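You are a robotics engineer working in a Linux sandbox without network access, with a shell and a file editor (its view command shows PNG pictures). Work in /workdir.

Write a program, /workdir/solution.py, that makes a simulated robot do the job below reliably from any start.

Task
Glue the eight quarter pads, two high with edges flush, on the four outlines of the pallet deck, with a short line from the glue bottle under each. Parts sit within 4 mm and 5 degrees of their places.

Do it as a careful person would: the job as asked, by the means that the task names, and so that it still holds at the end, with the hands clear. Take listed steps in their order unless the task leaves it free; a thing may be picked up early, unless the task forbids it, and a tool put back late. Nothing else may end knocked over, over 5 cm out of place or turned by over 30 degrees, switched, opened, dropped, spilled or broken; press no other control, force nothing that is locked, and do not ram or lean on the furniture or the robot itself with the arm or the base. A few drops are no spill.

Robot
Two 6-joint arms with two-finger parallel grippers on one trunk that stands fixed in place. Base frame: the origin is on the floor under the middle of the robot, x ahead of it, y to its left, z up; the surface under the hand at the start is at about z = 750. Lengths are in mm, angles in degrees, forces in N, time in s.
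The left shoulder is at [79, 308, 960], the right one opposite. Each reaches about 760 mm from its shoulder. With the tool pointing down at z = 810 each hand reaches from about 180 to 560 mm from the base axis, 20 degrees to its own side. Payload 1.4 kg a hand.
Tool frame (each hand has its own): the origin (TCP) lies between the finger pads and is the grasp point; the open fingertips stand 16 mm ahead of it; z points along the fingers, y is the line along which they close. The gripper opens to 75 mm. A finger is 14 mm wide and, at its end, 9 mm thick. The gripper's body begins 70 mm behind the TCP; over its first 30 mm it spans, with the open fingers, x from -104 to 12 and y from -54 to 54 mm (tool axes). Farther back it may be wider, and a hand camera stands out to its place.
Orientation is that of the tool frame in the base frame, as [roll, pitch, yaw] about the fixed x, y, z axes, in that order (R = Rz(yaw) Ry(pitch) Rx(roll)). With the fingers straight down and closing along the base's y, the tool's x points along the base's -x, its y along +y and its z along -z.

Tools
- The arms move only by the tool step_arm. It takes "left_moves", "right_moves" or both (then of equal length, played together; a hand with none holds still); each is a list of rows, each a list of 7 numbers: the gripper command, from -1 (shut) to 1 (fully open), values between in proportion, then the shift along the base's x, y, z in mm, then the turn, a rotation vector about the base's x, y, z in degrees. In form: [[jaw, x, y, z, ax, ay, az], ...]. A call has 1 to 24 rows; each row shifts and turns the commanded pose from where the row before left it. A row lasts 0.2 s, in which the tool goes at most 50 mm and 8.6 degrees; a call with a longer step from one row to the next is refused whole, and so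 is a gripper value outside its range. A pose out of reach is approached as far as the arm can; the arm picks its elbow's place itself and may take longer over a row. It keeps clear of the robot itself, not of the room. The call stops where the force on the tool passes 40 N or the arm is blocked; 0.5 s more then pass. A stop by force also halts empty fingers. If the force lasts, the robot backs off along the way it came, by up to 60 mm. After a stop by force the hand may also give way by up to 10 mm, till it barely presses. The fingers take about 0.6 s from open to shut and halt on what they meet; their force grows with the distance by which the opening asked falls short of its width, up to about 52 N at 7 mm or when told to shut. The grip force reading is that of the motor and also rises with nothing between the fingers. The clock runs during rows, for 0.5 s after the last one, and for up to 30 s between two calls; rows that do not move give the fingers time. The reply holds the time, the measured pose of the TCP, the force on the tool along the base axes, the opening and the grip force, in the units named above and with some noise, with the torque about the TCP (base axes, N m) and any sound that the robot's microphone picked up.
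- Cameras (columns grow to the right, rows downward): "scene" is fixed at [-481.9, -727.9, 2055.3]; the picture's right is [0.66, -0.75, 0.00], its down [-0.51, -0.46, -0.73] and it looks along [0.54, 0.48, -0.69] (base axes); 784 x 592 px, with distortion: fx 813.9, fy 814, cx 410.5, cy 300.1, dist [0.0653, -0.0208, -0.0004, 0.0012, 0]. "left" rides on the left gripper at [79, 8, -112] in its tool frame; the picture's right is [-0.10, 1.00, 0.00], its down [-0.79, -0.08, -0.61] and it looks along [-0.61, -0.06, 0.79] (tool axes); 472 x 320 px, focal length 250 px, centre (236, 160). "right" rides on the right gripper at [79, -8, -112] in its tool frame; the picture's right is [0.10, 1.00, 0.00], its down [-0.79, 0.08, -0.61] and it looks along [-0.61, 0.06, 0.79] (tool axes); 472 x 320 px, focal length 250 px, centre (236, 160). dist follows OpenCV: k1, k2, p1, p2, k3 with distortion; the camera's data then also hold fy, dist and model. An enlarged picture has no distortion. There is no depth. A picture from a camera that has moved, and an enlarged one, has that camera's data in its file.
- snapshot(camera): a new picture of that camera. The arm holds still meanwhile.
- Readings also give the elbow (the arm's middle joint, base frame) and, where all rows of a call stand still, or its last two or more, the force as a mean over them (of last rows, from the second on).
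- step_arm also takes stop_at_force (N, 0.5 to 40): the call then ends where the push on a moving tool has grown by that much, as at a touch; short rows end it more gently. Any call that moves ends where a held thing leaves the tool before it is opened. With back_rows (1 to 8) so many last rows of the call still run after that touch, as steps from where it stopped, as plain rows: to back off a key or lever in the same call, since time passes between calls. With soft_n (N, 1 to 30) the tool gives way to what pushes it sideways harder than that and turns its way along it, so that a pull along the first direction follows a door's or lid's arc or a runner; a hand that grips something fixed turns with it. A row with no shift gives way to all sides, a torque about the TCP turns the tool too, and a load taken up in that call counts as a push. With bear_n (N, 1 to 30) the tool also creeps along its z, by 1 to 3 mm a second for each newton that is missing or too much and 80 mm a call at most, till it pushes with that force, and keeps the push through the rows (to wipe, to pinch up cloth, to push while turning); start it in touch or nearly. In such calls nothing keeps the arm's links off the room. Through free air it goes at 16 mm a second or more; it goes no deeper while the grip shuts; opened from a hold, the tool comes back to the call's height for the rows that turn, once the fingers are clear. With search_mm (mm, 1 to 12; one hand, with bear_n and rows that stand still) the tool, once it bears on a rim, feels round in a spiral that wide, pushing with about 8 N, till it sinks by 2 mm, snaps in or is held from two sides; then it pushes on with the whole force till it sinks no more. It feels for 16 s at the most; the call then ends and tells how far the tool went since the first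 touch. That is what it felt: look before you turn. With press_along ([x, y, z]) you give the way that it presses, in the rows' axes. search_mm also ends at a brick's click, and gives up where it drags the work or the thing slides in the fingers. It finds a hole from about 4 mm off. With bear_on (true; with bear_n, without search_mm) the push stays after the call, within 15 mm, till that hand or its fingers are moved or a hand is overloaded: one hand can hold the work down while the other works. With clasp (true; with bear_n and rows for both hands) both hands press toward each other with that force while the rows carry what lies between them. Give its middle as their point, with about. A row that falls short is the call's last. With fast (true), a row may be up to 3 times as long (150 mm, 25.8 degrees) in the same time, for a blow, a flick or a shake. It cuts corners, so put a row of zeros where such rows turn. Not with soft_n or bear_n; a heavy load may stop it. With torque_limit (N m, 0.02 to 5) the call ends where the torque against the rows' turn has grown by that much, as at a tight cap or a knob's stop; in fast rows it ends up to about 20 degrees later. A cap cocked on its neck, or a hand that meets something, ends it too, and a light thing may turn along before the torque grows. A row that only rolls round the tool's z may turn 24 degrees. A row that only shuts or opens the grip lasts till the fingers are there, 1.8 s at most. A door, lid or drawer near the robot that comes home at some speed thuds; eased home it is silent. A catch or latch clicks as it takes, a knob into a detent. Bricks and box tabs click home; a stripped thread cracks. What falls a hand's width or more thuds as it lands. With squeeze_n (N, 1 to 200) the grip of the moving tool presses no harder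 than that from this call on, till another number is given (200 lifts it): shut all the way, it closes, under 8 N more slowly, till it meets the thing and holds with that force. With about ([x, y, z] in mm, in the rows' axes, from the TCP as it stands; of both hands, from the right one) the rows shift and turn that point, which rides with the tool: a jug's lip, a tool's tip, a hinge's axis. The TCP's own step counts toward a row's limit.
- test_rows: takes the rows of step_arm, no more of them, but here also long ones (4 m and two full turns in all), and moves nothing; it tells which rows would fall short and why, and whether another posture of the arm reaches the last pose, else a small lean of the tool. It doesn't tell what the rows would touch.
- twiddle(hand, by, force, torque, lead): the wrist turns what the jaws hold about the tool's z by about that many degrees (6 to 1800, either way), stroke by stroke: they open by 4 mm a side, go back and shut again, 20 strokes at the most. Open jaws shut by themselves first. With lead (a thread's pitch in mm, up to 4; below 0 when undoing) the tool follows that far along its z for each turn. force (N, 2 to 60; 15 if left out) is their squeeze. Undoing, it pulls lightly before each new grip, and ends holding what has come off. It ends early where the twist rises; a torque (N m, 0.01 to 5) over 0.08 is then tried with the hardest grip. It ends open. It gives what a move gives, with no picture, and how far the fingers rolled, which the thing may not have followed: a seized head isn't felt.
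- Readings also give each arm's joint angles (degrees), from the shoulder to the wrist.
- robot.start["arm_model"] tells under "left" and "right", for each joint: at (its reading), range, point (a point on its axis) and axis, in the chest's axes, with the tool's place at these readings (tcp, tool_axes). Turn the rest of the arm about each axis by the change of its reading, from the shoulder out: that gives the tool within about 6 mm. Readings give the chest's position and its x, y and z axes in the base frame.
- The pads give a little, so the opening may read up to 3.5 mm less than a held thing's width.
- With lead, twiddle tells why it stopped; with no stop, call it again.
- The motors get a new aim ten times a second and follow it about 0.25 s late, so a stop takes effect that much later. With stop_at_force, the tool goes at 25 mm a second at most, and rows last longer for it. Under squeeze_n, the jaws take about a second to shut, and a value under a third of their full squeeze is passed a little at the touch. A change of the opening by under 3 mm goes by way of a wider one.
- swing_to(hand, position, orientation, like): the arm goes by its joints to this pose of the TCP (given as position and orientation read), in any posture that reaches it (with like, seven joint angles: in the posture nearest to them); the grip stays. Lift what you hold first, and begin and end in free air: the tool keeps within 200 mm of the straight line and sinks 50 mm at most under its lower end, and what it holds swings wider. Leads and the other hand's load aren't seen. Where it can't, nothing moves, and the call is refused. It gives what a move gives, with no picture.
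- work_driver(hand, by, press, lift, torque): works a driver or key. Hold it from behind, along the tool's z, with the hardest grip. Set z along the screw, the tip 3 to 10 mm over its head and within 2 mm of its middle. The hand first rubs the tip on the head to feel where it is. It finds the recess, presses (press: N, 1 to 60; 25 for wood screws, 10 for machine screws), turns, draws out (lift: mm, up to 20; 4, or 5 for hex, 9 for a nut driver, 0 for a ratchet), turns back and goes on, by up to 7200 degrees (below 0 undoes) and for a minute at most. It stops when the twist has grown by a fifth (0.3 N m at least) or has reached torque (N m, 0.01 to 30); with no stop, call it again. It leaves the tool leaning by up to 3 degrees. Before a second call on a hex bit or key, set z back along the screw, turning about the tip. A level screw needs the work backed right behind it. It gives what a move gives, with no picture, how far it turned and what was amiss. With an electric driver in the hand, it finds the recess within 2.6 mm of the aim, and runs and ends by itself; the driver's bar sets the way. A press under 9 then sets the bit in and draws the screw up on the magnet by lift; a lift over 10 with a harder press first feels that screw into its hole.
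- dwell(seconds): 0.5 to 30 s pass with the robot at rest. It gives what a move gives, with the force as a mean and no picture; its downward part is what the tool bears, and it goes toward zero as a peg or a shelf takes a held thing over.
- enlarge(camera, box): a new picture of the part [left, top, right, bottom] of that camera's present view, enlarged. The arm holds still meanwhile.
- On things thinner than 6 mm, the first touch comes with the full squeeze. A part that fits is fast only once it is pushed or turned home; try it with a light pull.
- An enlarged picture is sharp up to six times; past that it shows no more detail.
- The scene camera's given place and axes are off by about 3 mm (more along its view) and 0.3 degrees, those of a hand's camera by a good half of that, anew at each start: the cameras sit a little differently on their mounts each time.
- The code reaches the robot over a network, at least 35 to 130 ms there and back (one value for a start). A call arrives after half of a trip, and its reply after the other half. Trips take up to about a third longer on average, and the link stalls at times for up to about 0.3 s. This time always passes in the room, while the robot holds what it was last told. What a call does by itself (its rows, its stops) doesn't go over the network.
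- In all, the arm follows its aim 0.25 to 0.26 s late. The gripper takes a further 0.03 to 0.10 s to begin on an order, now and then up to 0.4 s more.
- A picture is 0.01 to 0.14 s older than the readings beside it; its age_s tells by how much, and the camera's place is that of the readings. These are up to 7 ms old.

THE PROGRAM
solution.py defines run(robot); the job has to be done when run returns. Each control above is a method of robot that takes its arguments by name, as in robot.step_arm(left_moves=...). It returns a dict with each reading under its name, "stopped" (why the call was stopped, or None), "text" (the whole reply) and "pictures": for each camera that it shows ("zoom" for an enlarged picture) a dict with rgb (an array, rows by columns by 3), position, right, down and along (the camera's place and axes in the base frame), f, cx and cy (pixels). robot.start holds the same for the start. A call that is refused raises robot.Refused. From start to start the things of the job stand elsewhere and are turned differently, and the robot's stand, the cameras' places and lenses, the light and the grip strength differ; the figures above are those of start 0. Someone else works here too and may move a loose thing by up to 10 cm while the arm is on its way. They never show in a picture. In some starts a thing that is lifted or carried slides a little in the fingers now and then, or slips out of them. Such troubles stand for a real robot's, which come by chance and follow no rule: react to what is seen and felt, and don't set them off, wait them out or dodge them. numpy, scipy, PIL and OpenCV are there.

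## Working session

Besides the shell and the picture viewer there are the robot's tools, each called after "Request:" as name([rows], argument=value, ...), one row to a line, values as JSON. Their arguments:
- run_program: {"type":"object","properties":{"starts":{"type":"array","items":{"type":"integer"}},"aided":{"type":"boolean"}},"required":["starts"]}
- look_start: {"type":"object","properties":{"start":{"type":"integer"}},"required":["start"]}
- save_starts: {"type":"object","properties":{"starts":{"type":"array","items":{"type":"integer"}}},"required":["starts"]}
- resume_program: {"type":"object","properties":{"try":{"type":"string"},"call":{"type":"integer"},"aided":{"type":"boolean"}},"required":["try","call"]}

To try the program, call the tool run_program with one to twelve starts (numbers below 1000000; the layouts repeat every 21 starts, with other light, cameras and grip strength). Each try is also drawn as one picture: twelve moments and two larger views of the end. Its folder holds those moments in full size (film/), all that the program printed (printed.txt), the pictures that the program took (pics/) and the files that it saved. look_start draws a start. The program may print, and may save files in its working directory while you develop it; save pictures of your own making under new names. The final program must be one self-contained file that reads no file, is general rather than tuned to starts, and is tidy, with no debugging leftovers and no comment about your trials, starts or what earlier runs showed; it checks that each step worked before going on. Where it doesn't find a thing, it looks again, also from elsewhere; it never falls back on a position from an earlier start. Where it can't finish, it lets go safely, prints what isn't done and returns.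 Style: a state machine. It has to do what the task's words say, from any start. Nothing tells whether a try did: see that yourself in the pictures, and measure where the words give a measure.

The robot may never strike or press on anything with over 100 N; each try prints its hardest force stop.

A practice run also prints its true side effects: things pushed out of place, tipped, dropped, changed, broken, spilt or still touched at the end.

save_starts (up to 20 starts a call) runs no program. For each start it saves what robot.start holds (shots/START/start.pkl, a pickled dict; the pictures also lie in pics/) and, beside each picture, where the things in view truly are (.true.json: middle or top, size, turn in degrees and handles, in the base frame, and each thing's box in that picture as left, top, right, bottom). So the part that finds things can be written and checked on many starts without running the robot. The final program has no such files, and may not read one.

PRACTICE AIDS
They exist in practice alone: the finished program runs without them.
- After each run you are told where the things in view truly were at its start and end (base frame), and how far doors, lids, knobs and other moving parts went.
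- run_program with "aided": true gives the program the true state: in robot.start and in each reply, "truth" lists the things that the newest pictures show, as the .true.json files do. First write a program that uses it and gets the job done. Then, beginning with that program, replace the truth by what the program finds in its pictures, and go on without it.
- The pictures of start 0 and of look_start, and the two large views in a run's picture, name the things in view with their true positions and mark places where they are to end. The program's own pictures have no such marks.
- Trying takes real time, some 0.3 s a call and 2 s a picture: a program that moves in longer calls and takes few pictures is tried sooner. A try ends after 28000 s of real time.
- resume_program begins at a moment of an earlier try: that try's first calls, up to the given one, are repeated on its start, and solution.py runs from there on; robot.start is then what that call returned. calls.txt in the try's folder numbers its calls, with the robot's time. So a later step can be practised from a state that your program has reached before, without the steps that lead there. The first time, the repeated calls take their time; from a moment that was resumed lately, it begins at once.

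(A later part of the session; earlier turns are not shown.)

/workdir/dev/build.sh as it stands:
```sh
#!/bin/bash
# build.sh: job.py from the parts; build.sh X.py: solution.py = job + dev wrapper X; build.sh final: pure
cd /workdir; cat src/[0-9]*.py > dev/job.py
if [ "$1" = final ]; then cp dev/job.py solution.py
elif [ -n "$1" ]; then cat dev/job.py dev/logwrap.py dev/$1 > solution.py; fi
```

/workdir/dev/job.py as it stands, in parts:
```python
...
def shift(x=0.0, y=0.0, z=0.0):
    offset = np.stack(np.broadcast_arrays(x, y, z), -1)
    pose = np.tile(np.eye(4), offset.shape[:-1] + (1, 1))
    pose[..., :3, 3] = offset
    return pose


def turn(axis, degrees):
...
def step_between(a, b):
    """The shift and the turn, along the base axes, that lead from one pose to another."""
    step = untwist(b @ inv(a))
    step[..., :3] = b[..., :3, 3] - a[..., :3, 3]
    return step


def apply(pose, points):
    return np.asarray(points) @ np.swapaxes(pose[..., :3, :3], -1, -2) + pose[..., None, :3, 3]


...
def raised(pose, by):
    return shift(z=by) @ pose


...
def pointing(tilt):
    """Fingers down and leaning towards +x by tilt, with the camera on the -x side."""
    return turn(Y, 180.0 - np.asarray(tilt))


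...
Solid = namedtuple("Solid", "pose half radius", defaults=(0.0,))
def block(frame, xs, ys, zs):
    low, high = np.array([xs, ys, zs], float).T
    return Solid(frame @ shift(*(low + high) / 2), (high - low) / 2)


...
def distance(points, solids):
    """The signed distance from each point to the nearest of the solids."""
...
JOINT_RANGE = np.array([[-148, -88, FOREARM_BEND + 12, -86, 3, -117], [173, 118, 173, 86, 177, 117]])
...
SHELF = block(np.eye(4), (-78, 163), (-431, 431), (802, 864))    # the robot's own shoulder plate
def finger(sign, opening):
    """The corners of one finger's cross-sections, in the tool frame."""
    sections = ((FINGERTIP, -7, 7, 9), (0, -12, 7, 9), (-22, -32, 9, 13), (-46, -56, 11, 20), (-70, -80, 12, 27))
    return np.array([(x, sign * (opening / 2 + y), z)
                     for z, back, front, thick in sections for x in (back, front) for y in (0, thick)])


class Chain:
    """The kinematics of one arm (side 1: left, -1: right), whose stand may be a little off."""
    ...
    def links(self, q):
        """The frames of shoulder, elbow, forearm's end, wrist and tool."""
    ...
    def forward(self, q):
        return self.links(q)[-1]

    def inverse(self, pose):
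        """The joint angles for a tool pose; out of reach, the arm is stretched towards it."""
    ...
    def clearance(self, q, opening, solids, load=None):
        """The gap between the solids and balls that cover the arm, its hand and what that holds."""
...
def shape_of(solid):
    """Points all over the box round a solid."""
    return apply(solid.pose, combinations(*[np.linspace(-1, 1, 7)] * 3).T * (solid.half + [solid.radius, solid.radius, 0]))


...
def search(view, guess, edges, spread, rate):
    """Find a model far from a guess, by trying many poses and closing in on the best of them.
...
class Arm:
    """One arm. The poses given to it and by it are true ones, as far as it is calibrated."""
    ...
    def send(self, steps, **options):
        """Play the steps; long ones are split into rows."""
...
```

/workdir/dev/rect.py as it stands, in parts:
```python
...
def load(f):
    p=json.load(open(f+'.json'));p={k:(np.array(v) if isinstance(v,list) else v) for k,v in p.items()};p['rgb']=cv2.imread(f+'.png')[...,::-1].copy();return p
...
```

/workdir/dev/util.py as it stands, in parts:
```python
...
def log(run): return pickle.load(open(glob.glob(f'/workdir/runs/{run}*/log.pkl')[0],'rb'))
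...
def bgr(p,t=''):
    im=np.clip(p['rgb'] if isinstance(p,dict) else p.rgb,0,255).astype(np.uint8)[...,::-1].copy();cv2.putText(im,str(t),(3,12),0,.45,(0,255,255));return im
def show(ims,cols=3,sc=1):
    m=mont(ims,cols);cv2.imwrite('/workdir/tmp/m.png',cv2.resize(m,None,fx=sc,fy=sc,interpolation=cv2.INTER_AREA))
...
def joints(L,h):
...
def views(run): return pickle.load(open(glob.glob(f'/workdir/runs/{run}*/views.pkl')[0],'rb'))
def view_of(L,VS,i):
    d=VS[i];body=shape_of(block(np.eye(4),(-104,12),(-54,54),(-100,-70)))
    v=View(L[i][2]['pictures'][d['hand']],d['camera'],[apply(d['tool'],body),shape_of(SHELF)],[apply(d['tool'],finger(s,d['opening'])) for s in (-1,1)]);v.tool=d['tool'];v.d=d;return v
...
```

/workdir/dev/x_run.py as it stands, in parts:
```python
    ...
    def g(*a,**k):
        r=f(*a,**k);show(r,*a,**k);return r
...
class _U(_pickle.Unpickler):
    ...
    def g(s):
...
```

```bash
cd /workdir; awk '{split($2,a,"#"); if (a[2]>=370 && a[2]<=490) print}' runs/022_start25/trace.txt | cut -c1-190
```

```text
 640.1 #370   hand [ 0.98  0.61 -1.47 -0.08  0.14 -0.1 ] 52.1 (82, 92)
 640.1 #370 == lay left
 644.3 #372   sight [-0.1  1.   0.6 -0.1  0.1 -0.1] 56 58 err [ 0.26 -0.24 44.03 -0.14  0.15 -0.23]
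 647.3 #375   sight [ 0.   0.9  0.5 -0.1  0.1 -0. ] 49 55 err [ 1.4  -5.15 16.83 -1.93  0.17  0.31]
 668.2 #400 !! trouble a pose is out of the left arm's reach
 668.2 #400 == recover left
 672.3 #402 == set_down left
 695.0 #412 == take_bottle left
 696.3 #413 !! trouble a pose is out of the left arm's reach
 696.3 #413 == recover left
 698.4 #415 == take_bottle left
 699.3 #416 !! trouble a pose is out of the left arm's reach
 699.3 #416 == recover left
 701.4 #418 == take_bottle left
 702.3 #419 !! trouble a pose is out of the left arm's reach
 702.3 #419 == recover left
 704.4 #421 == take_bottle left
 718.9 #429   hand [ 2.2   4.55  0.77 -1.25  0.51  1.19] 41.2 (52, 58)
 721.7 #431   hand [ 1.9   0.67 -0.36 -1.09  0.51  1.1 ] 41.2 (38, 41)
 721.7 #431 == draw_lines left
 725.9 #434   hand [ 1.99  0.61 -0.52 -1.08  0.45  1.09] 41.2 (39, 41)
 747.8 #443   hand [ 1.55  0.45  0.42 -0.74  2.03  0.87] 40.8 (39, 41)
 763.1 #450 == return_bottle left
 765.7 #452   hand [ 1.65  0.47  0.16 -0.58  1.86  0.77] 40.7 (37, 41)
 780.0 #460 !! trouble the bottle doesn't go down into its holder
 780.0 #460 == recover left
 783.0 #462 == return_bottle left
 786.0 #465   hand [ 1.82  0.5  -0.19 -0.34  2.14  0.63] 40.7 (38, 41)
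 801.4 #473 !! trouble the bottle doesn't go down into its holder
 801.4 #473 == recover left
 804.3 #475 == return_bottle left
 807.5 #478   hand [ 1.63  0.43  0.65 -0.05  5.28  0.53] 40.7 (35, 41)
 822.2 #486 !! trouble the bottle doesn't go down into its holder
 822.2 #486 == recover left
 825.1 #488 == return_bottle left
```

```bash
cd /workdir/dev; cat > t11.py <<'E'
from util import *
run=sys.argv[1];a,b=map(int,sys.argv[2:4]);L=log(run);VS=views(run)
ims=[]
for i in range(a,b+1):
    n,k,r=L[i]
    if n=='snapshot':
        d=VS[i];P=[x for x in r.get('truth',[]) if 'glue' in x['name'] or 'holder' in x['name'] or 'cup' in x['name']]
        e=d['tool']@d['in_hand'] if d['in_hand'] is not None else None
        print(i,[(x['name'],x['centre'],x['tilt']) for x in P],'est tip',None if e is None else (e[:3,3].round(1),e[:3,2].round(2)),'home',d['bottle'] is not None and d['bottle'][:3,3].round(1))
        v=view_of(L,VS,i);ims.append(bgr(v,i))
    elif n=='step_arm':
        h='left' if 'left_moves' in k else 'right'
        print(i,h,len(k[h+'_moves']),r.get(h+'_position'),r.get(h+'_joint angles'),r.get(h+'_force'),r.get(h+'_gripper_width'),r.get('stopped'),(re.findall('out of reach[^\n]*',r.get('text',''))+[''])[0][:230])
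show(ims[:9],3)
E
python t11.py 022_start25 425 470
```

```text
425 left 9 [500.5, 460.5, 872.1] [-20.7, 30.1, 0.0, 93.5, 27.2, 87.2, -3.1] [-5.9, -1.3, 0.0] 75.2 None 
426 left 6 [498.1, 465.7, 868.7] [-21.4, 30.9, 0.0, 92.7, 28.1, 87.1, -3.5] [-3.9, -1.8, -0.4] 75.2 None 
427 left 6 [500.3, 469.5, 871.1] [-21.7, 31.4, 0.0, 91.4, 28.8, 87.2, -4.0] [-2.1, -0.7, -1.1] 75.2 None 
428 left 6 [507.4, 468.9, 876.5] [-21.3, 31.1, 0.0, 91.1, 27.7, 87.1, -4.5] [-1.0, 0.3, -2.2] 75.2 None 
429 left 2 [508.6, 475.5, 880.3] [-21.4, 31.1, 0.0, 90.5, 27.7, 88.6, -5.2] [3.2, 2.4, -1.0] 41.2 None 
430 left 11 [509.3, 467.9, 953.9] [-21.2, 27.6, 0.0, 78.8, 42.8, 86.9, -4.0] [-0.4, 0.5, -3.4] 41.2 None 
431 [('foam-tipped glue bottle', [507.0, 466.0, 914.0], 2)] est tip (array([507.2, 464.1, 841.7]), array([-0.01,  0.03,  1.  ])) home [505.2 474.6 768. ]
432 left 11 [238.3, 412.9, 942.4] [-37.5, -29.6, 0.0, 136.4, 47.7, 76.2, -28.9] [3.1, 0.2, -0.4] 41.2 None 
433 left 3 [237.8, 414.1, 942.3] [-37.8, -30.0, 0.0, 136.8, 47.3, 76.3, -28.9] [1.7, -0.2, -0.1] 41.2 None 
434 [('foam-tipped glue bottle', [236.0, 411.0, 902.0], 2)] est tip (array([233.9, 407.4, 830.8]), array([0.02, 0.01, 1.  ])) home [505.2 474.6 768. ]
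435 left 6 [234.7, 412.5, 919.3] [-38.2, -28.7, 0.0, 141.0, 43.3, 75.9, -29.4] [0.6, -1.3, 0.6] 41.2 None 
436 left 5 [234.7, 408.9, 921.0] [-37.2, -30.1, 0.0, 141.5, 43.4, 76.1, -29.4] [0.4, 2.0, -0.5] 41.2 None 
437 left 5 [229.2, 409.6, 914.5] [-38.5, -29.3, 0.0, 142.2, 43.6, 75.8, -29.8] [1.3, -0.5, 0.4] 41.2 None 
438 left 6 [235.1, 406.9, 921.1] [-37.0, -30.4, 0.0, 141.6, 43.6, 75.9, -28.8] [0.1, 1.0, -2.0] 41.2 None 
439 left 24 [215.7, 411.3, 911.6] [-48.0, -28.5, 0.0, 142.4, 46.9, 66.8, -37.2] [0.7, -3.6, 10.3] 40.8 None 
440 left 14 [205.5, 422.3, 910.9] [-56.4, -26.0, 0.0, 141.6, 49.3, 61.0, -45.1] [2.8, -4.1, 9.1] 40.8 None 
441 left 9 [191.4, 448.2, 932.0] [-56.3, -27.6, 0.0, 136.7, 52.7, 69.6, -48.2] [-0.5, 0.0, -2.3] 40.8 None 
442 left 15 [358.9, 278.4, 928.9] [3.6, -9.1, 0.0, 126.6, 34.0, 89.0, -0.4] [0.4, 0.6, -0.2] 40.8 None 
443 [('foam-tipped glue bottle', [353.0, 277.0, 890.0], 4)] est tip (array([350.8, 272.4, 818.9]), array([0.04, 0.03, 1.  ])) home [505.2 474.6 768. ]
444 left 5 [364.0, 283.9, 914.8] [2.7, -7.5, 0.0, 128.7, 29.8, 89.1, -1.0] [2.3, -0.6, 0.9] 40.8 None 
445 left 5 [367.0, 286.5, 921.7] [2.0, -8.6, 0.0, 128.6, 29.5, 88.7, -1.2] [0.2, 0.0, -2.8] 40.8 None 
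446 left 5 [365.9, 284.5, 915.8] [2.3, -7.5, 0.0, 128.5, 29.5, 88.5, -1.2] [0.1, 0.8, 0.4] 40.8 None 
447 left 5 [365.7, 283.2, 920.7] [2.6, -8.4, 0.0, 128.5, 29.8, 88.7, -1.0] [-1.1, 0.5, -3.7] 40.8 None 
448 left 24 [333.6, 315.9, 913.6] [-5.9, -15.9, 0.0, 136.2, 29.2, 83.8, -7.7] [1.7, -3.4, 1.6] 40.8 None 
449 left 4 [331.1, 318.6, 913.2] [-6.9, -16.5, 0.0, 136.7, 29.3, 82.9, -8.7] [2.8, -1.2, 3.7] 40.8 None 
450 left 6 [323.5, 326.8, 937.2] [-7.7, -18.3, 0.0, 131.8, 37.4, 84.4, -9.9] [0.6, -0.8, -3.8] 40.7 None 
451 left 10 [500.0, 474.8, 950.7] [-22.5, 25.6, 0.0, 82.6, 40.4, 86.5, -4.7] [-3.8, -1.5, -3.1] 40.7 None 
452 [('foam-tipped glue bottle', [499.0, 469.0, 911.0], 3)] est tip (array([499.1, 463.7, 839.6]), array([-0.  ,  0.05,  1.  ])) home [505.2 474.6 768. ]
453 left 5 [502.3, 471.6, 948.5] [-22.0, 26.3, 0.0, 81.9, 40.9, 86.4, -4.8] [-4.4, -1.9, -2.2] 40.7 None 
454 left 5 [507.7, 470.3, 947.2] [-21.6, 27.0, 0.0, 81.3, 40.3, 86.4, -4.8] [-2.3, -1.0, -2.0] 40.7 None 
455 left 5 [507.1, 468.6, 950.7] [-21.5, 26.9, 0.0, 80.7, 41.3, 86.5, -4.8] [-0.4, -0.2, -3.2] 40.7 None 
456 left 7 [508.4, 473.8, 919.4] [-22.0, 27.7, 0.0, 86.9, 33.3, 86.5, -4.9] [3.7, 0.6, -0.2] 40.7 None 
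457 left 5 [512.0, 472.3, 920.5] [-21.5, 28.0, 0.0, 86.3, 33.3, 86.7, -4.9] [-3.1, -0.5, -1.5] 40.7 None 
458 left 5 [509.2, 471.3, 917.8] [-21.6, 27.7, 0.0, 87.2, 32.9, 86.8, -4.9] [3.6, 2.0, -1.1] 40.7 None 
459 left 5 [508.2, 471.0, 918.0] [-21.5, 27.8, 0.0, 87.0, 33.6, 86.9, -5.0] [-1.2, -0.4, -1.7] 40.7 None 
460 left 9 [511.5, 476.4, 908.2] [-22.2, 27.6, 0.0, 90.5, 27.8, 86.2, -5.1] [-1.2, -0.5, 14.8] 40.7 None 
462 left 6 [510.3, 474.9, 916.5] [-22.4, 27.0, 0.0, 89.4, 29.9, 85.2, -5.0] [-0.7, 0.2, -3.7] 40.7 None 
463 left 6 [508.4, 469.4, 954.1] [-21.4, 26.3, 0.0, 81.0, 40.6, 86.6, -5.0] [0.0, 0.6, 0.5] 40.7 None 
464 left 3 [506.7, 472.2, 952.5] [-21.8, 26.7, 0.0, 80.6, 41.1, 86.7, -5.0] [-4.9, -2.1, -2.6] 40.7 None 
465 [('foam-tipped glue bottle', [505.0, 467.0, 913.0], 3)] est tip (array([505.9, 461.4, 841.9]), array([-0.01,  0.05,  1.  ])) home [505.2 474.6 768. ]
466 left 5 [511.1, 470.8, 953.9] [-21.4, 26.7, 0.0, 80.6, 40.2, 86.8, -5.0] [-3.2, 0.1, -1.6] 40.7 None 
467 left 5 [509.8, 473.4, 953.9] [-21.9, 26.7, 0.0, 80.6, 40.2, 86.6, -4.9] [-1.1, -1.7, -2.6] 40.7 None 
468 left 5 [510.2, 470.5, 953.1] [-21.5, 26.7, 0.0, 80.7, 40.4, 86.7, -4.9] [-3.6, -1.4, -1.9] 40.7 None 
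469 left 7 [516.6, 473.4, 931.1] [-21.7, 26.8, 0.0, 86.5, 32.0, 86.1, -4.9] [2.3, 0.7, 5.7] 40.7 None 
470 left 6 [516.1, 473.2, 931.2] [-21.8, 26.6, 0.0, 86.9, 31.8, 85.7, -4.9] [1.6, 1.2, 5.7] 40.7 None 
```

```bash
cd /workdir/dev; cat > t12.py <<'E'
from util import *
run=sys.argv[1];a,b=map(int,sys.argv[2:4]);L=log(run);h=sys.argv[4]
for i,A,q,r in joints(L,h):
    if a<=i<=b: print(i,len(A),A[-1].round(1),(A[-1]-q).round(1),(re.findall('out of reach[^\n]*',r.get('text',''))+[''])[0][:260])
E
python t12.py 022_start25 370 432 left
```

```text
371 15 [-38.6 -10.4 139.5  52.6 101.7  91.9] [-0.1  0.3  0.3  0.3  0.6  0.5] 
373 6 [-38.7  -6.7 145.2  40.8 101.7  92.8] [ 0.   0.9  1.3 -2.1  0.4  1. ] out of reach, approached as far as the arm can: row 6 (row 6: the arm would meet the robot's body; short by 4.0 mm and 0.0 degrees)
374 2 [-38.7  -6.4 145.6  40.  101.7  92.8] [-0.   1.2  1.6 -2.9  0.4  1. ] 
376 1 [-38.5  -4.4 145.   38.8 101.   92.5] [ 0.2  3.3  1.1 -4.1 -0.3  0.7] out of reach, approached as far as the arm can: row 1 (row 1: the arm would meet the robot's body; short by 7.0 mm and 1.0 degrees)
377 1 [-38.5  -4.4 145.   38.8 101.   92.5] [ 0.2  3.2  1.2 -4.1 -0.3  0.7] 
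378 1 [-38.5  -2.4 145.   37.7 100.6  92.5] [ 0.3  5.2  1.1 -5.3 -0.7  0.7] out of reach, approached as far as the arm can: row 1 (row 1: the arm would meet the robot's body; short by 6.0 mm and 1.0 degrees)
379 1 [-38.5  -2.4 145.   37.7 100.6  92.5] [ 0.2  5.2  1.1 -5.3 -0.7  0.7] 
380 1 [-38.5  -0.4 145.   36.4 100.2  92.5] [ 0.2  7.1  1.1 -6.5 -1.1  0.7] out of reach, approached as far as the arm can: row 1 (row 1: the arm would meet the robot's body; short by 7.0 mm and 1.0 degrees)
381 1 [-38.5  -0.4 145.   36.4 100.2  92.5] [ 0.3  7.2  1.1 -6.5 -1.1  0.7] 
382 1 [-38.5   1.5 145.   35.2  99.8  92.5] [ 0.3  9.1  1.1 -7.7 -1.5  0.7] out of reach, approached as far as the arm can: row 1 (row 1: the arm would meet the robot's body; short by 6.0 mm and 1.0 degrees)
383 1 [-38.5   1.5 145.   35.2  99.8  92.5] [ 0.3  9.1  1.1 -7.7 -1.5  0.7] 
384 1 [-38.5   3.5 145.   34.   99.4  92.5] [ 0.3 11.1  1.1 -8.9 -1.9  0.7] out of reach, approached as far as the arm can: row 1 (row 1: the arm would meet the robot's body; short by 7.0 mm and 1.0 degrees)
385 1 [-38.5   3.5 145.   34.   99.4  92.5] [ 0.3 11.1  1.1 -8.9 -1.9  0.7] 
386 1 [-38.5   5.4 145.   32.8  99.   92.5] [  0.3  13.1   1.  -10.1  -2.3   0.7] out of reach, approached as far as the arm can: row 1 (row 1: the arm would meet the robot's body; short by 6.0 mm and 1.0 degrees)
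387 1 [-38.5   5.4 145.   32.8  99.   92.5] [  0.3  13.    1.  -10.1  -2.3   0.7] 
388 1 [-38.5   7.3 145.   31.5  98.6  92.5] [  0.3  15.    1.  -11.4  -2.7   0.7] out of reach, approached as far as the arm can: row 1 (row 1: the arm would meet the robot's body; short by 8.0 mm and 1.0 degrees)
389 1 [-38.5   7.3 145.   31.5  98.6  92.5] [  0.3  15.    1.  -11.3  -2.7   0.7] 
390 1 [-38.5   9.3 145.   30.3  98.2  92.5] [  0.3  16.9   1.  -12.6  -3.2   0.7] out of reach, approached as far as the arm can: row 1 (row 1: the arm would meet the robot's body; short by 6.0 mm and 1.0 degrees)
391 1 [-38.5   9.3 145.   30.3  98.2  92.5] [  0.3  16.8   1.1 -12.7  -3.2   0.7] 
392 1 [-38.5  12.5 145.   29.   97.7  92.5] [  0.3  20.1   1.1 -13.9  -3.6   0.7] out of reach, approached as far as the arm can: row 1 (row 1: the arm would meet the robot's body; short by 11.0 mm and 2.0 degrees)
393 1 [-38.5  12.5 145.   29.   97.7  92.5] [  0.3  20.1   1.1 -13.9  -3.6   0.7] 
394 1 [-38.5  15.8 145.   27.8  97.3  92.5] [  0.3  23.3   1.1 -15.1  -4.    0.7] out of reach, approached as far as the arm can: row 1 (row 1: the arm would meet the robot's body; short by 12.0 mm and 2.0 degrees)
395 1 [-38.5  15.8 145.   27.8  97.3  92.5] [  0.3  23.3   1.  -15.1  -4.    0.7] 
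396 1 [-38.5  19.  145.   26.5  96.8  92.5] [  0.3  26.6   1.  -16.4  -4.5   0.7] out of reach, approached as far as the arm can: row 1 (row 1: the arm would meet the robot's body; short by 12.0 mm and 2.0 degrees)
397 1 [-38.5  19.  145.   26.5  96.8  92.5] [  0.3  26.6   1.  -16.4  -4.5   0.7] 
398 1 [-38.5  22.2 145.   25.3  96.4  92.5] [  0.2  29.8   1.  -17.7  -5.1   0.5] out of reach, approached as far as the arm can: row 1 (row 1: the arm would meet the robot's body; short by 12.0 mm and 2.0 degrees)
399 1 [-38.5  22.2 145.   25.3  96.4  92.5] [  0.2  29.8   1.  -17.7  -5.1   0.5] 
400 1 [-38.5  25.5 145.   24.   95.9  92.5] [  0.2  33.    1.  -19.   -5.5   0.5] out of reach, approached as far as the arm can: row 1 (row 1: the arm would meet the robot's body; short by 13.0 mm and 2.0 degrees)
402 12 [-37.8 -14.8 134.   60.  101.3  93.2] [  0.2   9.6  15.9 -10.2  -5.1   1.2] 
403 21 [-71.3  10.5 132.   29.6  86.2 -30.5] [  7.9  -0.6  26.9 -32.   15.5   6.4] 
404 2 [-77.6   9.8 109.3  57.9  72.4 -34.7] [  5.3 -10.6  32.8 -29.3  13.3   5.6] out of reach, approached as far as the arm can: row 2 (row 2: joint 4 at its end (1 is at the shoulder); short by 11.0 mm and 1.0 degrees)
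405 9 [-70.    9.9 132.6  29.1  87.5 -29.1] [  8.4  -1.1  25.3 -29.9  15.7   7.1] 
407 12 [-69.7  17.  136.6  16.9  88.  -29. ] [  8.4   4.   22.  -31.5  15.7   7.2] 
408 24 [-70.4  17.8 134.9  19.3  86.3 -29.9] [  8.1   3.2  22.1 -31.1  15.3   6.7] 
409 6 [-69.3  19.6 137.3  14.4  88.5 -29.1] [  8.4   5.3  21.1 -31.9  15.3   7. ] 
410 2 [-69.3  19.6 137.3  14.4  88.5 -29.1] [  8.3   5.8  20.3 -31.2  15.3   6.6] 
411 8 [-75.6   8.8 110.2  56.8  74.8 -33.5] [  5.8  -9.4  31.4 -28.4  13.3   5.3] 
413 1 [-77.   11.  100.2  65.9  70.9 -34.6] [  4.4  -8.2  24.2 -21.4  10.3   4.8] out of reach, approached as far as the arm can: row 1 (row 1: joint 4 at its end (1 is at the shoulder); short by 29.0 mm and 3.0 degrees)
415 2 [-77.   11.  100.2  65.9  70.9 -34.6] [  4.5  -8.2  24.2 -21.4  10.3   4.8] 
416 1 [-78.4  14.8  87.9  74.5  66.7 -36. ] [  3.1  -4.9  12.8 -13.3   6.1   3.4] out of reach, approached as far as the arm can: row 1 (row 1: joint 4 at its end (1 is at the shoulder); short by 39.0 mm and 4.0 degrees)
418 2 [-78.4  14.8  87.9  74.5  66.7 -36. ] [  3.1  -4.9  12.7 -13.2   6.2   3.4] 
419 1 [-79.6  20.5  72.6  83.9  62.4 -37.4] [ 1.9  0.8 -2.4 -3.8  2.2  1.9] out of reach, approached as far as the arm can: row 1 (row 1: joint 4 at its end (1 is at the shoulder); short by 43.0 mm and 4.0 degrees)
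421 2 [-79.6  20.5  72.6  83.9  62.4 -37.4] [ 1.9  0.7 -2.3 -3.8  2.2  1.9] 
422 13 [-19.7  22.   94.6  33.5  91.7  -4.4] [ 0.   1.4 -1.  -2.1  4.7 -2.5] 
423 5 [-21.   22.5  93.   33.5  91.7  -5.8] [-0.2  1.9 -1.4 -2.1  4.9 -2.8] 
425 9 [-20.6  32.6  90.5  25.9  91.8  -5.4] [ 0.1  2.6 -3.  -1.2  4.5 -2.3] 
426 6 [-21.8  33.2  89.9  27.4  91.8  -6.8] [-0.4  2.3 -2.8 -0.6  4.6 -3.3] 
427 6 [-22.   33.5  89.4  27.4  91.8  -7.3] [-0.3  2.  -1.9 -1.4  4.5 -3.3] 
428 6 [-21.2  31.9  88.8  25.9  91.8  -7.9] [ 0.1  0.7 -2.2 -1.8  4.7 -3.4] 
429 2 [-21.2  31.9  88.8  25.9  91.8  -7.9] [ 0.1  0.8 -1.7 -1.7  3.1 -2.8] 
430 11 [-21.2  28.3  75.1  41.7  90.5  -6.2] [-0.   0.7 -3.7 -1.   3.6 -2.3] 
432 11 [-38.2 -29.5 137.   43.3  78.6 -31.5] [-0.7  0.   0.6 -4.4  2.4 -2.6] 
```

```bash
cd /workdir/dev; cat > t13.py <<'E'
from util import *
import os
for d in sorted(glob.glob('/workdir/runs/*/log.pkl')):
    run=d.split('/')[-2]
    try: L=log(run)
    except Exception as e: continue
    for h in ('left','right'):
        c=Chain(1 if h=='left' else -1)
        try: Jn=joints(L,h)
        except Exception as e: continue
        for n,(i,A,q,r) in enumerate(Jn):
            m=re.search(r'out of reach.*?row (\d+) \((.*?)short by ([\d.]+) mm and ([\d.]+)',r['text'])
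            if m and float(m[3])>=4:
                f=lambda k: step_between(c.forward(Jn[k][2]),c.forward(Jn[k][1][-1]))[:3].round() if 0<=k<len(Jn) else None
                if run=='022_start25' and 378<i<400: continue
                print(run,h,i,m[2][7:40],m[3],m[4],f(n-2),f(n-1),'|',f(n),'|',f(n+1),f(n+2),f(n+4))
E
python t13.py 2>&1 | tail -50
```

```text
007_start1 left 16 the arm would meet the other arm; 6.0 0.0 [ -8.   9. -33.] [-11.  11. -39.] | [-16.  -2. -38.] | [-1. -7. 18.] [ 3. -3. 16.] None
007_start1 left 19 the arm would meet the other arm; 21.0 0.0 [-11.  11. -39.] [-16.  -2. -38.] | [-1. -7. 18.] | [ 3. -3. 16.] None None
007_start1 right 1 the arm would meet the other arm; 14.0 2.0 None None | [10.  9. -1.] | None None None
015_start1 right 424  joint 4 at its end (1 is at the  22.0 2.0 [-32.  -8.  -7.] [-35.  -7.  10.] | [-30. -14. -10.] | [-29. -13.  -9.] [-21. -16.   7.] [ -8. -16.   0.]
018_start2 left 25  the arm would meet the robot's b 5.0 3.0 [1. 0. 1.] [-1.  0. -8.] | [-4. -1. -5.] | [-4. -1. -5.] [-3. -2.  1.] [ 2.  1. -4.]
018_start5 right 158 joint 4 at its end (1 is at the s 7.0 1.0 [-1.  1.  5.] [-0.  1.  0.] | [ 5. -0.  9.] | [ 5. -0.  9.] [ 7.  2. 15.] [ 8.  2. 22.]
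018_start5 right 161 joint 4 at its end (1 is at the s 5.0 0.0 [ 5. -0.  9.] [ 5. -0.  9.] | [ 7.  2. 15.] | [ 6.  2. 15.] [ 8.  2. 22.] [ 9.  3. 29.]
018_start5 right 164 joint 4 at its end (1 is at the s 5.0 0.0 [ 7.  2. 15.] [ 6.  2. 15.] | [ 8.  2. 22.] | [ 8.  2. 22.] [ 9.  3. 29.] [11.  4. 36.]
018_start5 right 167 joint 4 at its end (1 is at the s 5.0 0.0 [ 8.  2. 22.] [ 8.  2. 22.] | [ 9.  3. 29.] | [ 9.  3. 29.] [11.  4. 36.] [12.  4. 43.]
018_start5 right 170 joint 4 at its end (1 is at the s 5.0 0.0 [ 9.  3. 29.] [ 9.  3. 29.] | [11.  4. 36.] | [11.  4. 36.] [12.  4. 43.] [13.  5. 48.]
018_start5 right 173 joint 4 at its end (1 is at the s 5.0 0.0 [11.  4. 36.] [11.  4. 36.] | [12.  4. 43.] | [12.  4. 43.] [13.  5. 48.] [15.  6. 55.]
018_start5 right 179 joint 4 at its end (1 is at the s 5.0 0.0 [13.  5. 48.] [13.  5. 48.] | [15.  6. 55.] | [15.  6. 55.] [16.  7. 62.] [17.  7. 67.]
018_start5 right 182 joint 4 at its end (1 is at the s 5.0 0.0 [15.  6. 55.] [15.  6. 55.] | [16.  7. 62.] | [16.  7. 62.] [17.  7. 67.] [18.  8. 74.]
018_start5 right 188 joint 4 at its end (1 is at the s 5.0 0.0 [17.  7. 67.] [17.  7. 66.] | [18.  8. 74.] | [18.  8. 74.] [19. 11. 77.] [17. 15. 77.]
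018_start5 right 191 joint 4 at its end (1 is at the s 5.0 0.0 [18.  8. 74.] [18.  8. 74.] | [19. 11. 77.] | [19. 11. 77.] [17. 15. 77.] [16. 18. 77.]
018_start5 right 194 joint 4 at its end (1 is at the s 5.0 0.0 [19. 11. 77.] [19. 11. 77.] | [17. 15. 77.] | [17. 15. 77.] [16. 18. 77.] [15. 23. 78.]
018_start5 right 200 joint 4 at its end (1 is at the s 5.0 0.0 [16. 18. 77.] [16. 18. 77.] | [15. 23. 78.] | [15. 23. 78.] [13. 25. 78.] [13. 30. 79.]
018_start5 right 206 joint 4 at its end (1 is at the s 5.0 0.0 [13. 25. 78.] [13. 25. 78.] | [13. 30. 79.] | [12. 30. 79.] [10. 33. 80.] [ 9. 37. 81.]
018_start5 right 209 joint 4 at its end (1 is at the s 5.0 0.0 [13. 30. 79.] [12. 30. 79.] | [10. 33. 80.] | [10. 33. 80.] [ 9. 37. 81.] [ 7. 40. 82.]
018_start5 right 212 joint 4 at its end (1 is at the s 5.0 0.0 [10. 33. 80.] [10. 33. 80.] | [ 9. 37. 81.] | [ 9. 37. 81.] [ 7. 40. 82.] [ 6. 43. 82.]
018_start5 right 215 joint 4 at its end (1 is at the s 5.0 0.0 [ 9. 37. 81.] [ 9. 37. 81.] | [ 7. 40. 82.] | [ 7. 40. 82.] [ 6. 43. 82.] [ 4. 47. 83.]
018_start5 right 221 joint 4 at its end (1 is at the s 5.0 0.0 [ 6. 43. 82.] [ 6. 43. 82.] | [ 4. 47. 83.] | [ 4. 47. 83.] [ 2. 50. 84.] [ 0. 54. 86.]
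018_start5 right 224 joint 4 at its end (1 is at the s 5.0 0.0 [ 4. 47. 83.] [ 4. 47. 83.] | [ 2. 50. 84.] | [ 2. 50. 84.] [ 0. 54. 86.] None
018_start5 right 227 joint 4 at its end (1 is at the s 5.0 0.0 [ 2. 50. 84.] [ 2. 50. 84.] | [ 0. 54. 86.] | [ 18.  34. 123.] None None
018_start6 left 25  the arm would meet the robot's b 10.0 7.0 [-0.  2.  1.] [-3.  1. -7.] | [-9. -2. -7.] | [-9. -2. -7.] [-9. -3. -3.] [-6.  0. -9.]
022_start25 left 373 the arm would meet the robot's bo 4.0 0.0 [ 3.  1. 14.] [-4. -0. -2.] | [-2.  0. -8.] | [ -1.   1. -10.] [  4.   1. -14.] [  5.  -0. -20.]
022_start25 left 376 the arm would meet the robot's bo 7.0 1.0 [-2.  0. -8.] [ -1.   1. -10.] | [  4.   1. -14.] | [  4.   1. -14.] [  5.  -0. -20.] [  6.  -1. -27.]
022_start25 left 378 the arm would meet the robot's bo 6.0 1.0 [  4.   1. -14.] [  4.   1. -14.] | [  5.  -0. -20.] | [  5.   0. -20.] [  6.  -1. -27.] [  7.  -2. -33.]
022_start25 left 400 the arm would meet the robot's bo 13.0 2.0 [  -6.  -25. -100.] [  -6.  -25. -100.] | [ -11.  -31. -110.] | [ -12.  -30. -106.] [ -11.  -30. -106.] [-10. -31. -96.]
022_start25 left 404 joint 4 at its end (1 is at the s 11.0 1.0 [ -12.  -30. -106.] [ -11.  -30. -106.] | [-12. -30. -98.] | [-10. -31. -96.] [ -9. -29. -97.] [ -9. -29. -97.]
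022_start25 left 413 joint 4 at its end (1 is at the s 29.0 3.0 [ -9. -28. -96.] [-10. -27. -97.] | [ -6. -18. -70.] | [ -6. -18. -70.] [  1.  -1. -35.] [ 9. 20.  1.]
022_start25 left 416 joint 4 at its end (1 is at the s 39.0 4.0 [ -6. -18. -70.] [ -6. -18. -70.] | [  1.  -1. -35.] | [  1.  -1. -35.] [ 9. 20.  1.] [ 6. 19. -2.]
022_start25 left 419 joint 4 at its end (1 is at the s 43.0 4.0 [  1.  -1. -35.] [  1.  -1. -35.] | [ 9. 20.  1.] | [ 9. 20.  1.] [ 6. 19. -2.] [11. 20. -2.]
```

```bash
cd /workdir/dev; cat > t14.py <<'E'
from util import *
for d in sorted(glob.glob('/workdir/runs/*/log.pkl')):
    run=d.split('/')[-2]
    try: L=log(run)
    except Exception as e: continue
    for h in ('left','right'):
        c=Chain(1 if h=='left' else -1)
        try: Jn=joints(L,h)
        except Exception as e: continue
        seen=0
        for n,(i,A,q,r) in enumerate(Jn):
            body="robot's body" in r['text']
            T=c.forward(q);sh,el,fo,wr,_=c.links(q)
            cam=apply(T,[(84,0,-119)])[0]
            ua=np.linspace(raised(sh,-90)[:3,3],el[:3,3],30);g=norm(ua-cam,axis=1)
            cs=distance(cam[None],[SHELF])[0]
            if (body and not seen) or ((g.min()<112 or cs<42) and run[:3]>'017' and not body and not seen and n%3==0):
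                print(run,h,i,'BODY' if body else '    ',q.round(),'tcp',T[:3,3].round(),'cam',cam.round(),'arm',g.min().round(),ua[g.argmin()].round(),'shelf',cs.round(),'clr',c.clearance(q,55,[SHELF]).round())
            seen|=body
E
python t14.py 2>&1 | tail -70
```

```text
018_start2 left 25 BODY [ 33. -37. 137.  54. 101.   8.] tcp [225. 225. 956.] cam [ 100.  264. 1021.] arm 101.0 [ 31. 319. 974.] shelf 157.0 clr -1.0
018_start5 left 25 BODY [  8. -40. 139.  53.  87. -13.] tcp [235. 277. 949.] cam [ 112.  318. 1016.] arm 101.0 [ 22. 305. 971.] shelf 152.0 clr -2.0
018_start6 left 25 BODY [ 31. -36. 136.  55.  99.  -0.] tcp [225. 232. 956.] cam [ 108.  281. 1028.] arm 99.0 [ 27. 320. 985.] shelf 164.0 clr -3.0
018_start6 right 697      [ 21. -56. 130.  75.  85.  -7.] tcp [ 157. -253. 1004.] cam [  41. -319. 1062.] arm 97.0 [ -27. -333.  994.] shelf 198.0 clr -6.0
022_start25 left 153      [-85.  20. 126.  43.  91.   1.] tcp [ 78. 516. 809.] cam [ 75. 452. 939.] arm 110.0 [ 64. 345. 963.] shelf 78.0 clr 6.0
022_start25 left 157      [-85.  17. 123.  49.  91.   1.] tcp [ 79. 518. 833.] cam [ 76. 453. 964.] arm 111.0 [ 64. 346. 988.] shelf 102.0 clr 9.0
022_start25 left 373 BODY [-39.  -8. 144.  43. 101.  92.] tcp [224. 419. 840.] cam [292. 337. 941.] arm 223.0 [ 72. 309. 919.] shelf 150.0 clr 12.0
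```

```bash
cd /workdir/dev; cat logwrap.py; cat > x_body.py <<'E'
import pickle
def run(robot):
    out=[];rng=np.random.default_rng(1)
    for hand in ('left',):
        arm=Arm(robot,hand);c=arm.motors
        arm.jaw=53.0;arm.send(np.zeros((4,6)))
        n=0
        while n<260:
            tilt=rng.choice([-20,-10,0,10,20,28,35]);yaw=rng.uniform(0,360);z=rng.choice([771,794,824])
            if rng.random()<.7: p=np.array([300,rng.uniform(150,470),z]);d=np.array([-1,0,0.])
            else: p=np.array([rng.uniform(20,190),570,z]);d=np.array([0,-1,0.])
            P=shift(*(p+d*np.arange(0,150,1.0)[:,None]).T)@turn(Z,yaw)@pointing(tilt)
            q=c.inverse(P);ok=np.minimum(q-JOINT_RANGE[0],JOINT_RANGE[1]-q).min(1)>3
            cl=c.clearance(q,53,[SHELF])
            k=np.argmax(cl<-6)
            if k<45 or not ok[k-45:k+1].all(): continue
            path=[arm.aim,c.forward((c.inverse(arm.aim)+c.inverse(raised(P[k-42],120)))/2),raised(P[k-42],120),*P[k-42:k+1:2][:21]]
            path=np.array(path);steps=step_between(path[:-1],path[1:])
            try: r=robot.test_rows(left_moves=[[2*53/75-1,*s.tolist()] for s in steps])
            except Exception as e: print(e);n+=1;continue
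            if n<4: print(r['text'][:700])
            out.append((path[1:],r['text']));n+=1
    pickle.dump(out,open('body.pkl','wb'))
E
./build.sh x_body.py
```

```text
import pickle as _pickle
np.set_printoptions(precision=2, suppress=True, linewidth=170)
class Logged:
    def __init__(s, robot):
        s.rb = robot; s.start = robot.start; s.Refused = robot.Refused; s.log = [('start', {}, robot.start)]
    def __getattr__(s, name):
        def call(**k):
            try: r = getattr(s.rb, name)(**k)
            except s.rb.Refused as e:
                s.log.append((name, k, {'refused': str(e)})); raise
            s.log.append((name, k, r)); return r
        return call
    def save(s): _pickle.dump(s.log, open('log.pkl', 'wb'))
```

Request:
run_program(starts=[21], aided=true)

```text
start 21: the program ran to its end; ended at 18 s after 261 calls; force stops 0; side effects: none; picture: runs/023_start21/film.png
truly, at the start (base frame, mm): quarter pad middle [353.0, -152.0, 765.0], turned 53.0 degrees; quarter pad middle [382.0, 396.0, 765.0], turned -126.0 degrees; quarter pad middle [452.0, -242.0, 765.0], turned 92.0 degrees; quarter pad middle [637.0, 153.0, 765.0], turned 180.0 degrees; quarter pad middle [550.0, -166.0, 765.0], turned -70.0 degrees; quarter pad middle [515.0, 412.0, 765.0], turned 123.0 degrees; quarter pad middle [694.0, -111.0, 765.0], turned 11.0 degrees; quarter pad middle [634.0, 294.0, 765.0], turned 85.0 degrees; short wall middle [364.0, 655.0, 808.0], turned -90.0 degrees; short wall middle [397.0, 655.0, 808.0], turned -90.0 degrees; white divider middle [430.0, 655.0, 800.0], turned -90.0 degrees; long wall middle [463.0, 655.0, 808.0], turned -90.0 degrees; corner protector middle [495.0, -452.0, 830.0], turned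 10.0 degrees; long wall middle [496.0, 655.0, 808.0], turned -90.0 degrees; corner post middle [595.0, 590.0, 821.0], turned 180.0 degrees; pallet deck middle [465.0, 120.0, 765.0], turned -90.0 degrees
truly, at the end (base frame, mm): quarter pad middle [353.0, -152.0, 765.0], turned 53.0 degrees; quarter pad middle [382.0, 396.0, 765.0], turned -126.0 degrees; quarter pad middle [452.0, -242.0, 765.0], turned 92.0 degrees; quarter pad middle [637.0, 153.0, 765.0], turned 180.0 degrees; quarter pad middle [550.0, -166.0, 765.0], turned -70.0 degrees; quarter pad middle [515.0, 412.0, 765.0], turned 123.0 degrees; quarter pad middle [694.0, -111.0, 765.0], turned 11.0 degrees; quarter pad middle [634.0, 294.0, 765.0], turned 85.0 degrees; short wall middle [364.0, 655.0, 808.0], turned -90.0 degrees; short wall middle [397.0, 655.0, 808.0], turned -90.0 degrees; white divider middle [430.0, 655.0, 800.0], turned -90.0 degrees; long wall middle [463.0, 655.0, 808.0], turned -90.0 degrees; corner protector middle [495.0, -452.0, 830.0], turned 10.0 degrees; long wall middle [496.0, 655.0, 808.0], turned -90.0 degrees; corner post middle [595.0, 590.0, 821.0], turned 180.0 degrees; pallet deck middle [465.0, 120.0, 765.0], turned -90.0 degrees
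left hand would fall short: row 22, 23 (row 22: the arm would meet the robot's body; short by 4.0 mm and 0.0 degrees; no clear posture reaches the last pose from here; it does with the tool turned by [-7.0, 13.0, -2.0] degrees about the base axes)
every row is in reach
every row is in reach
every row is in reach
```

```bash
cd /workdir/dev; cat > t15.py <<'E'
from util import *
O=pickle.load(open('/workdir/runs/023_start21/body.pkl','rb'));c=Chain(1)
def parts(P):
    q=c.inverse(P);sh,el,fo,wr,T=c.links(q)
    f=lambda pts: distance(apply(T,pts),[SHELF]).min()
    F=np.vstack([finger(s,53).reshape(5,4,3) for s in(-1,1)]).reshape(2,5,4,3)
    Fd=np.linspace(F[:,:-1],F[:,1:],6).reshape(-1,3)
    cam=apply(T,[(84,0,-119)])[0];ua=np.linspace(raised(sh,-90)[:3,3],el[:3,3],30)
    body=shape_of(block(np.eye(4),(-104,12),(-54,54),(-100,-70)))
    return np.array([f(F.reshape(-1,3)),f(Fd),f(body),distance(cam[None],[SHELF])[0],norm(ua-cam,axis=1).min(),distance(apply(T,body)[:,None]-ua[None,::3],[Solid(np.eye(4),np.zeros(3))]).min(),c.clearance(q,53,[SHELF])]),q
R=[]
for P,t in O:
    m=re.search(r'\(row (\d+): (.*?); short by ([\d.]+)',t)
    k=int(m[1])-1 if m else len(P)-1
    p,q=parts(P[k]);R.append((p[-1],m[2][:28] if m else 'ok',k,m and m[3],p.round(),q.round(),P[k][:3,3].round(),round(np.degrees(np.arccos(-P[k][2,2])))))
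R.sort(key=lambda r:-r[0])
from collections import Counter
print(Counter(r[1] for r in R))
for r in [r for r in R if r[1]!='ok'][::3]: print(r[1][-8:],*r[2:])
for r in [r for r in R if r[1]=='ok'][::6]: print(r[1][-8:],*r[2:])
E
python t15.py
```

```text
Counter({'ok': 140, 'the arm would meet the robot': 120})
he robot 7 4.0 [ 15.  13.  25. 160. 248. 137.  13.] [  29.   10.  141.   38.   63. -109.] [230. 162. 794.] 28
he robot 7 4.0 [ 13.  13.  29. 123. 229. 140.  11.] [-46.  -1. 143.  39.  80. -91.] [198. 464. 824.] 10
he robot 4 4.0 [ 11.   6.  30. 153. 236. 141.  10.] [-53.   0. 143.  37.  90.  92.] [226. 446. 824.] 0
he robot 2 6.0 [ 15.   9.  11. 152. 219.  96.   9.] [ 24.  -9. 154.  34. 100. -96.] [252. 291. 824.] 10
he robot 6 4.0 [ 10.   4.  17. 144. 200. 127.   8.] [-45.   1. 145.  37.  80.  74.] [244. 383. 824.] 10
he robot 10 3.0 [  9.   8.  31. 134. 225. 138.   7.] [-52.  -2. 143.  38. 100.  90.] [200. 458. 824.] 10
he robot 12 4.0 [  8.   8.  30. 112. 174. 103.   6.] [-32.  -7. 150.  38.  90.  69.] [225. 355. 824.] 0
he robot 15 4.0 [  7.   5.  30.  98. 148. 118.   6.] [-47.   0. 143.  37.  90.  49.] [212. 414. 824.] 0
he robot 14 3.0 [  7.   6.  30. 102. 160.  98.   5.] [ 33.  -7. 149.  38.  90. -63.] [219. 242. 824.] 0
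he robot 16 3.0 [  6.   4.  30.  91. 135. 135.   5.] [-49.   4. 139.  37.  90.  38.] [212. 433. 824.] 0
he robot 18 4.0 [  5.   4.  17.  82. 186.  86.   4.] [  1. -11. 152.  46. 117. 106.] [211. 334. 824.] 28
he robot 18 5.0 [  5.   1.  19.  97. 128.  83.   4.] [-30.  -2. 148.  41.  83.  48.] [208. 323. 824.] 10
he robot 12 4.0 [  5.   1.  30. 113. 220. 127.   3.] [-31.  -4. 146.  37.  90. -88.] [206. 441. 824.] 0
he robot 9 3.0 [  4.   4.  27.  65. 135. 133.   2.] [-59.  -2. 144.  31.  84. -40.] [158. 483. 824.] 10
he robot 19 4.0 [  3.   1.  13.  76. 125. 144.   2.] [-49.  25. 129.  44. 100. -28.] [146. 472. 794.] 20
he robot 19 4.0 [  3.  -1.  30.  79. 194. 120.   2.] [ 29.  -4. 147.  37.  90.  76.] [201. 171. 824.] 0
he robot 19 5.0 [  3.  -1.  30.  79. 111.  77.   1.] [ -4. -10. 152.  38.  90.  43.] [201. 280. 824.] 0
he robot 19 3.0 [  3.   1.  16.  78. 216. 117.   1.] [-66.  -2. 145.  44. 117. 106.] [102. 485. 824.] 28
he robot 16 4.0 [  9.   0.   3. 137. 176. 118.   1.] [-48.   8. 143.  39.  72.  62.] [241. 370. 824.] 20
he robot 20 4.0 [  1.  -0.  16.  53. 134. 118.  -0.] [ 36. -12. 154.  20.  68. -50.] [211. 152. 824.] 28
he robot 20 5.0 [  1.   0.   2.  71. 103. 175.  -1.] [ 46.  29. 123.  49.  89.   4.] [191. 157. 794.] 20
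he robot 14 4.0 [  7.   7.   1.  91. 189. 131.  -1.] [-52.   7. 144.  28.  90. -67.] [155. 486. 794.] 0
he robot 20 4.0 [  6.   1.  30.  80. 101. 111.  -1.] [ 35.  -3. 146.  37.  90. -31.] [209. 223. 824.] 0
he robot 20 5.0 [  0.  -5.   0.  49. 143.  80.  -2.] [ -1.  -3. 156.  28.  90. -60.] [209. 342. 794.] 0
he robot 18 4.0 [ -1.  -4.  22.  43. 189. 121.  -2.] [ 49.  -6. 148.  35. 110.  79.] [202. 160. 824.] 20
he robot 16 4.0 [ -1.  -1.  22.  45. 122.  81.  -2.] [-15. -20. 157.  31. 107.  56.] [214. 354. 824.] 20
he robot 21 5.0 [ 12.  12.   3.  92. 206. 135.  -2.] [-70.   6. 148.  26.  55. -90.] [187. 476. 794.] 35
he robot 21 5.0 [ -1.  -1.   2.  62. 124. 106.  -2.] [ 31.  10. 144.  33.  83.  41.] [174. 176. 794.] 10
he robot 19 3.0 [ -0.  -2.  -0.  62. 179.  85.  -3.] [ -1.  -6. 158.  28.  90. -82.] [214. 346. 794.] 0
he robot 20 4.0 [  1.  -3.   1.  66. 112.  91.  -3.] [ 30.   8. 148.  32.  96. -39.] [209. 268. 794.] 10
he robot 21 5.0 [ -1.  -1.  26. 101. 115. 110.  -3.] [-72.  14. 136.  47. 101. -33.] [ 55. 465. 824.] 20
he robot 18 4.0 [ -0.  -1.  -0.  74. 188. 110.  -3.] [-104.    0.  152.   27.   90.   78.] [ 60. 484. 794.] 0
he robot 21 3.0 [ -0.  -3.  -0.  51. 101. 106.  -3.] [-33.   3. 149.  28.  90.  33.] [212. 370. 794.] 0
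he robot 18 5.0 [ -0.  -2.  -0.  79. 202.  81.  -3.] [  4.  -7. 159.  28.  90.  98.] [219. 245. 794.] 0
he robot 22 3.0 [ -3.  -4.  30.  79. 111.  97.  -4.] [-36.  -5. 148.  37.  90. -39.] [171. 414. 824.] 0
he robot 22 5.0 [ -3.  -3.  -3.  78. 190. 134.  -5.] [-33.  16. 145.  23.  99. -67.] [190. 464. 771.] 10
he robot 21 3.0 [ -3.  -6.  -3.  33. 113.  99.  -5.] [-43.  -4. 154.  22.  83. -42.] [180. 427. 794.] 10
he robot 20 5.0 [ -3.  -6.  -3.  33. 112.  75.  -5.] [ -5.  -9. 159.  24.  98.  49.] [213. 302. 794.] 10
he robot 20 4.0 [ -3.  -5.  -3.  33. 127.  77.  -5.] [-13.  -8. 158.  24.  82. -56.] [210. 346. 794.] 10
he robot 22 3.0 [ -0.  -1.  -0.  78. 132.  81.  -5.] [ 20.  11. 150.  32. 106. -51.] [208. 330. 794.] 20
ok 22 None [ 23.  23.   7. 123. 216. 145.  -4.] [-41.  10. 147.  20. 110.  84.] [217. 457. 771.] 20
ok 22 None [  5.   5.   3.  29. 115. 108.  -4.] [ 29.   5. 154.  13.  83. -40.] [226. 219. 771.] 10
ok 22 None [  7.   7.   1.  56. 202. 115.  -4.] [ -37.    4.  150.   32.   56. -101.] [241. 363. 794.] 35
ok 22 None [  9.   9.   6.  96. 232. 120.  -4.] [-85.  10. 153.  15.  80.  99.] [149. 500. 771.] 10
ok 22 None [  2.   2.   1.  31. 135.  85.  -4.] [  8.   5. 156.  19.  90. -55.] [218. 314. 771.] 0
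ok 22 None [ 12.  12.  -5.  27. 153. 118.  -4.] [-52.   4. 161.  -3.  60. -56.] [233. 435. 771.] 35
ok 22 None [ 11.  11.   4. 116. 179. 127.  -5.] [ 41.  11. 143.  30.  99. -62.] [247. 221. 794.] 10
ok 22 None [ 11.   8.   6. 116. 197. 131.  -5.] [-38.  11. 149.  21.  90.  75.] [244. 389. 771.] 0
ok 22 None [  3.   3.   3.  87. 128. 101.  -5.] [-40.  16. 143.  36.  76.  42.] [218. 343. 794.] 20
ok 22 None [ 22.  22.  20.  24. 153. 102.  -5.] [  9.  -4. 155.  21. 108.  64.] [249. 285. 794.] 20
ok 22 None [  7.   7.   4.  45. 166.  90.  -5.] [ 10.  -4. 158.  26. 125.  90.] [231. 331. 794.] 35
ok 22 None [ 17.  17.  17.  62.  97. 128.  -5.] [-91.  14. 139.  36.  86.  23.] [ 86. 470. 794.] 10
ok 22 None [ 55.  55.  61.  60.  98. 155.  -5.] [ 10.  30. 130.  40.  95. -13.] [235. 292. 771.] 20
ok 22 None [ 72.  72.  82.  97.  99. 172.  -5.] [ 16.  16. 128.  47.  90.  -1.] [254. 248. 824.] 10
ok 22 None [  3.   3.   3.  72. 160. 124.  -5.] [ 36.   6. 153.  10.  73. -57.] [224. 162. 771.] 20
ok 22 None [ 37.  37.  41.  53.  96. 131.  -5.] [ -7.  26. 135.  37.  83.  21.] [220. 283. 771.] 20
ok 22 None [  1.   1.  22.  43.  96. 122.  -5.] [-45. -13. 154.  22. 100.  29.] [196. 445. 824.] 20
ok 22 None [ -2.  -2.  -2.  49. 166. 115.  -5.] [-32.  10. 150.  20.  90. -62.] [198. 430. 771.] 0
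ok 22 None [  6.   6.   5.  91. 135. 131.  -5.] [ 50.  22. 133.  40. 102. -37.] [222. 203. 794.] 20
ok 22 None [ 85.  85.  91.  69.  98. 170.  -5.] [  6.  20. 131.  39.  89.   4.] [256. 275. 794.] 10
ok 22 None [ 48.  48.  51.  60.  98. 156.  -5.] [-19.  30. 129.  40.  85.  12.] [232. 335. 771.] 20
ok 22 None [ 50.  50.  49.  33.  98. 170.  -5.] [ 28.   7. 144.  20.  91.   5.] [256. 194. 794.] 10
ok 22 None [ 17.  17.  48. 101.  96. 143.  -5.] [ 29.  20. 127.  52.  85.  15.] [200. 194. 824.] 20
ok 22 None [  4.   3.   4. 101. 209. 143.  -6.] [-53.   5. 145.  26. 110.  79.] [182. 488. 794.] 20
```

```bash
cd /workdir/dev; cat > t16.py <<'E'
from util import *
O=pickle.load(open('/workdir/runs/023_start21/body.pkl','rb'));c=Chain(1)
ok=[]
for P,t in O:
    m=re.search(r'\(row (\d+): (.*?); short by ([\d.]+)',t)
    if m:
        k=int(m[1])-1
        if k<4: continue
        d=P[k-1][:3,3]-P[k][:3,3];ok.append(shift(*(d/norm(d)*float(m[3])))@P[k])
    else: ok.append(P[-1])
ims=[]
for z in (14,0,-12,-22,-34,-46,-58,-68,-85):
    x,y=np.meshgrid(np.arange(-130,50,1.),np.arange(-90,90,1.));G=np.stack([x,y,0*x+z],-1).reshape(-1,3)
    n=np.zeros(len(G))
    for P in ok:
        for s in (1,-1): n+=distance(apply(P,G*[1,s,1]),[SHELF])<0
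    im=np.where(n.reshape(x.shape)>1,90,np.where(n.reshape(x.shape)>0,150,255)).astype(np.uint8);im=cv2.cvtColor(cv2.resize(im,None,fx=2.5,fy=2.5,interpolation=0),cv2.COLOR_GRAY2BGR)
    for s in (1,-1):
        F=finger(s,53).reshape(5,4,3);Q=np.array([[np.interp(-z,-F[:,j,2],F[:,j,a]) for a in (0,1)] for j in (0,1,3,2)])
        cv2.polylines(im,[((Q+[130,90])*2.5).astype(np.int32)],True,(0,0,255))
    cv2.putText(im,str(z),(5,15),0,.5,(0,255,0));ims.append(im)
show(ims,3,0.9)
E
python t16.py
```

```text
(no output)
```

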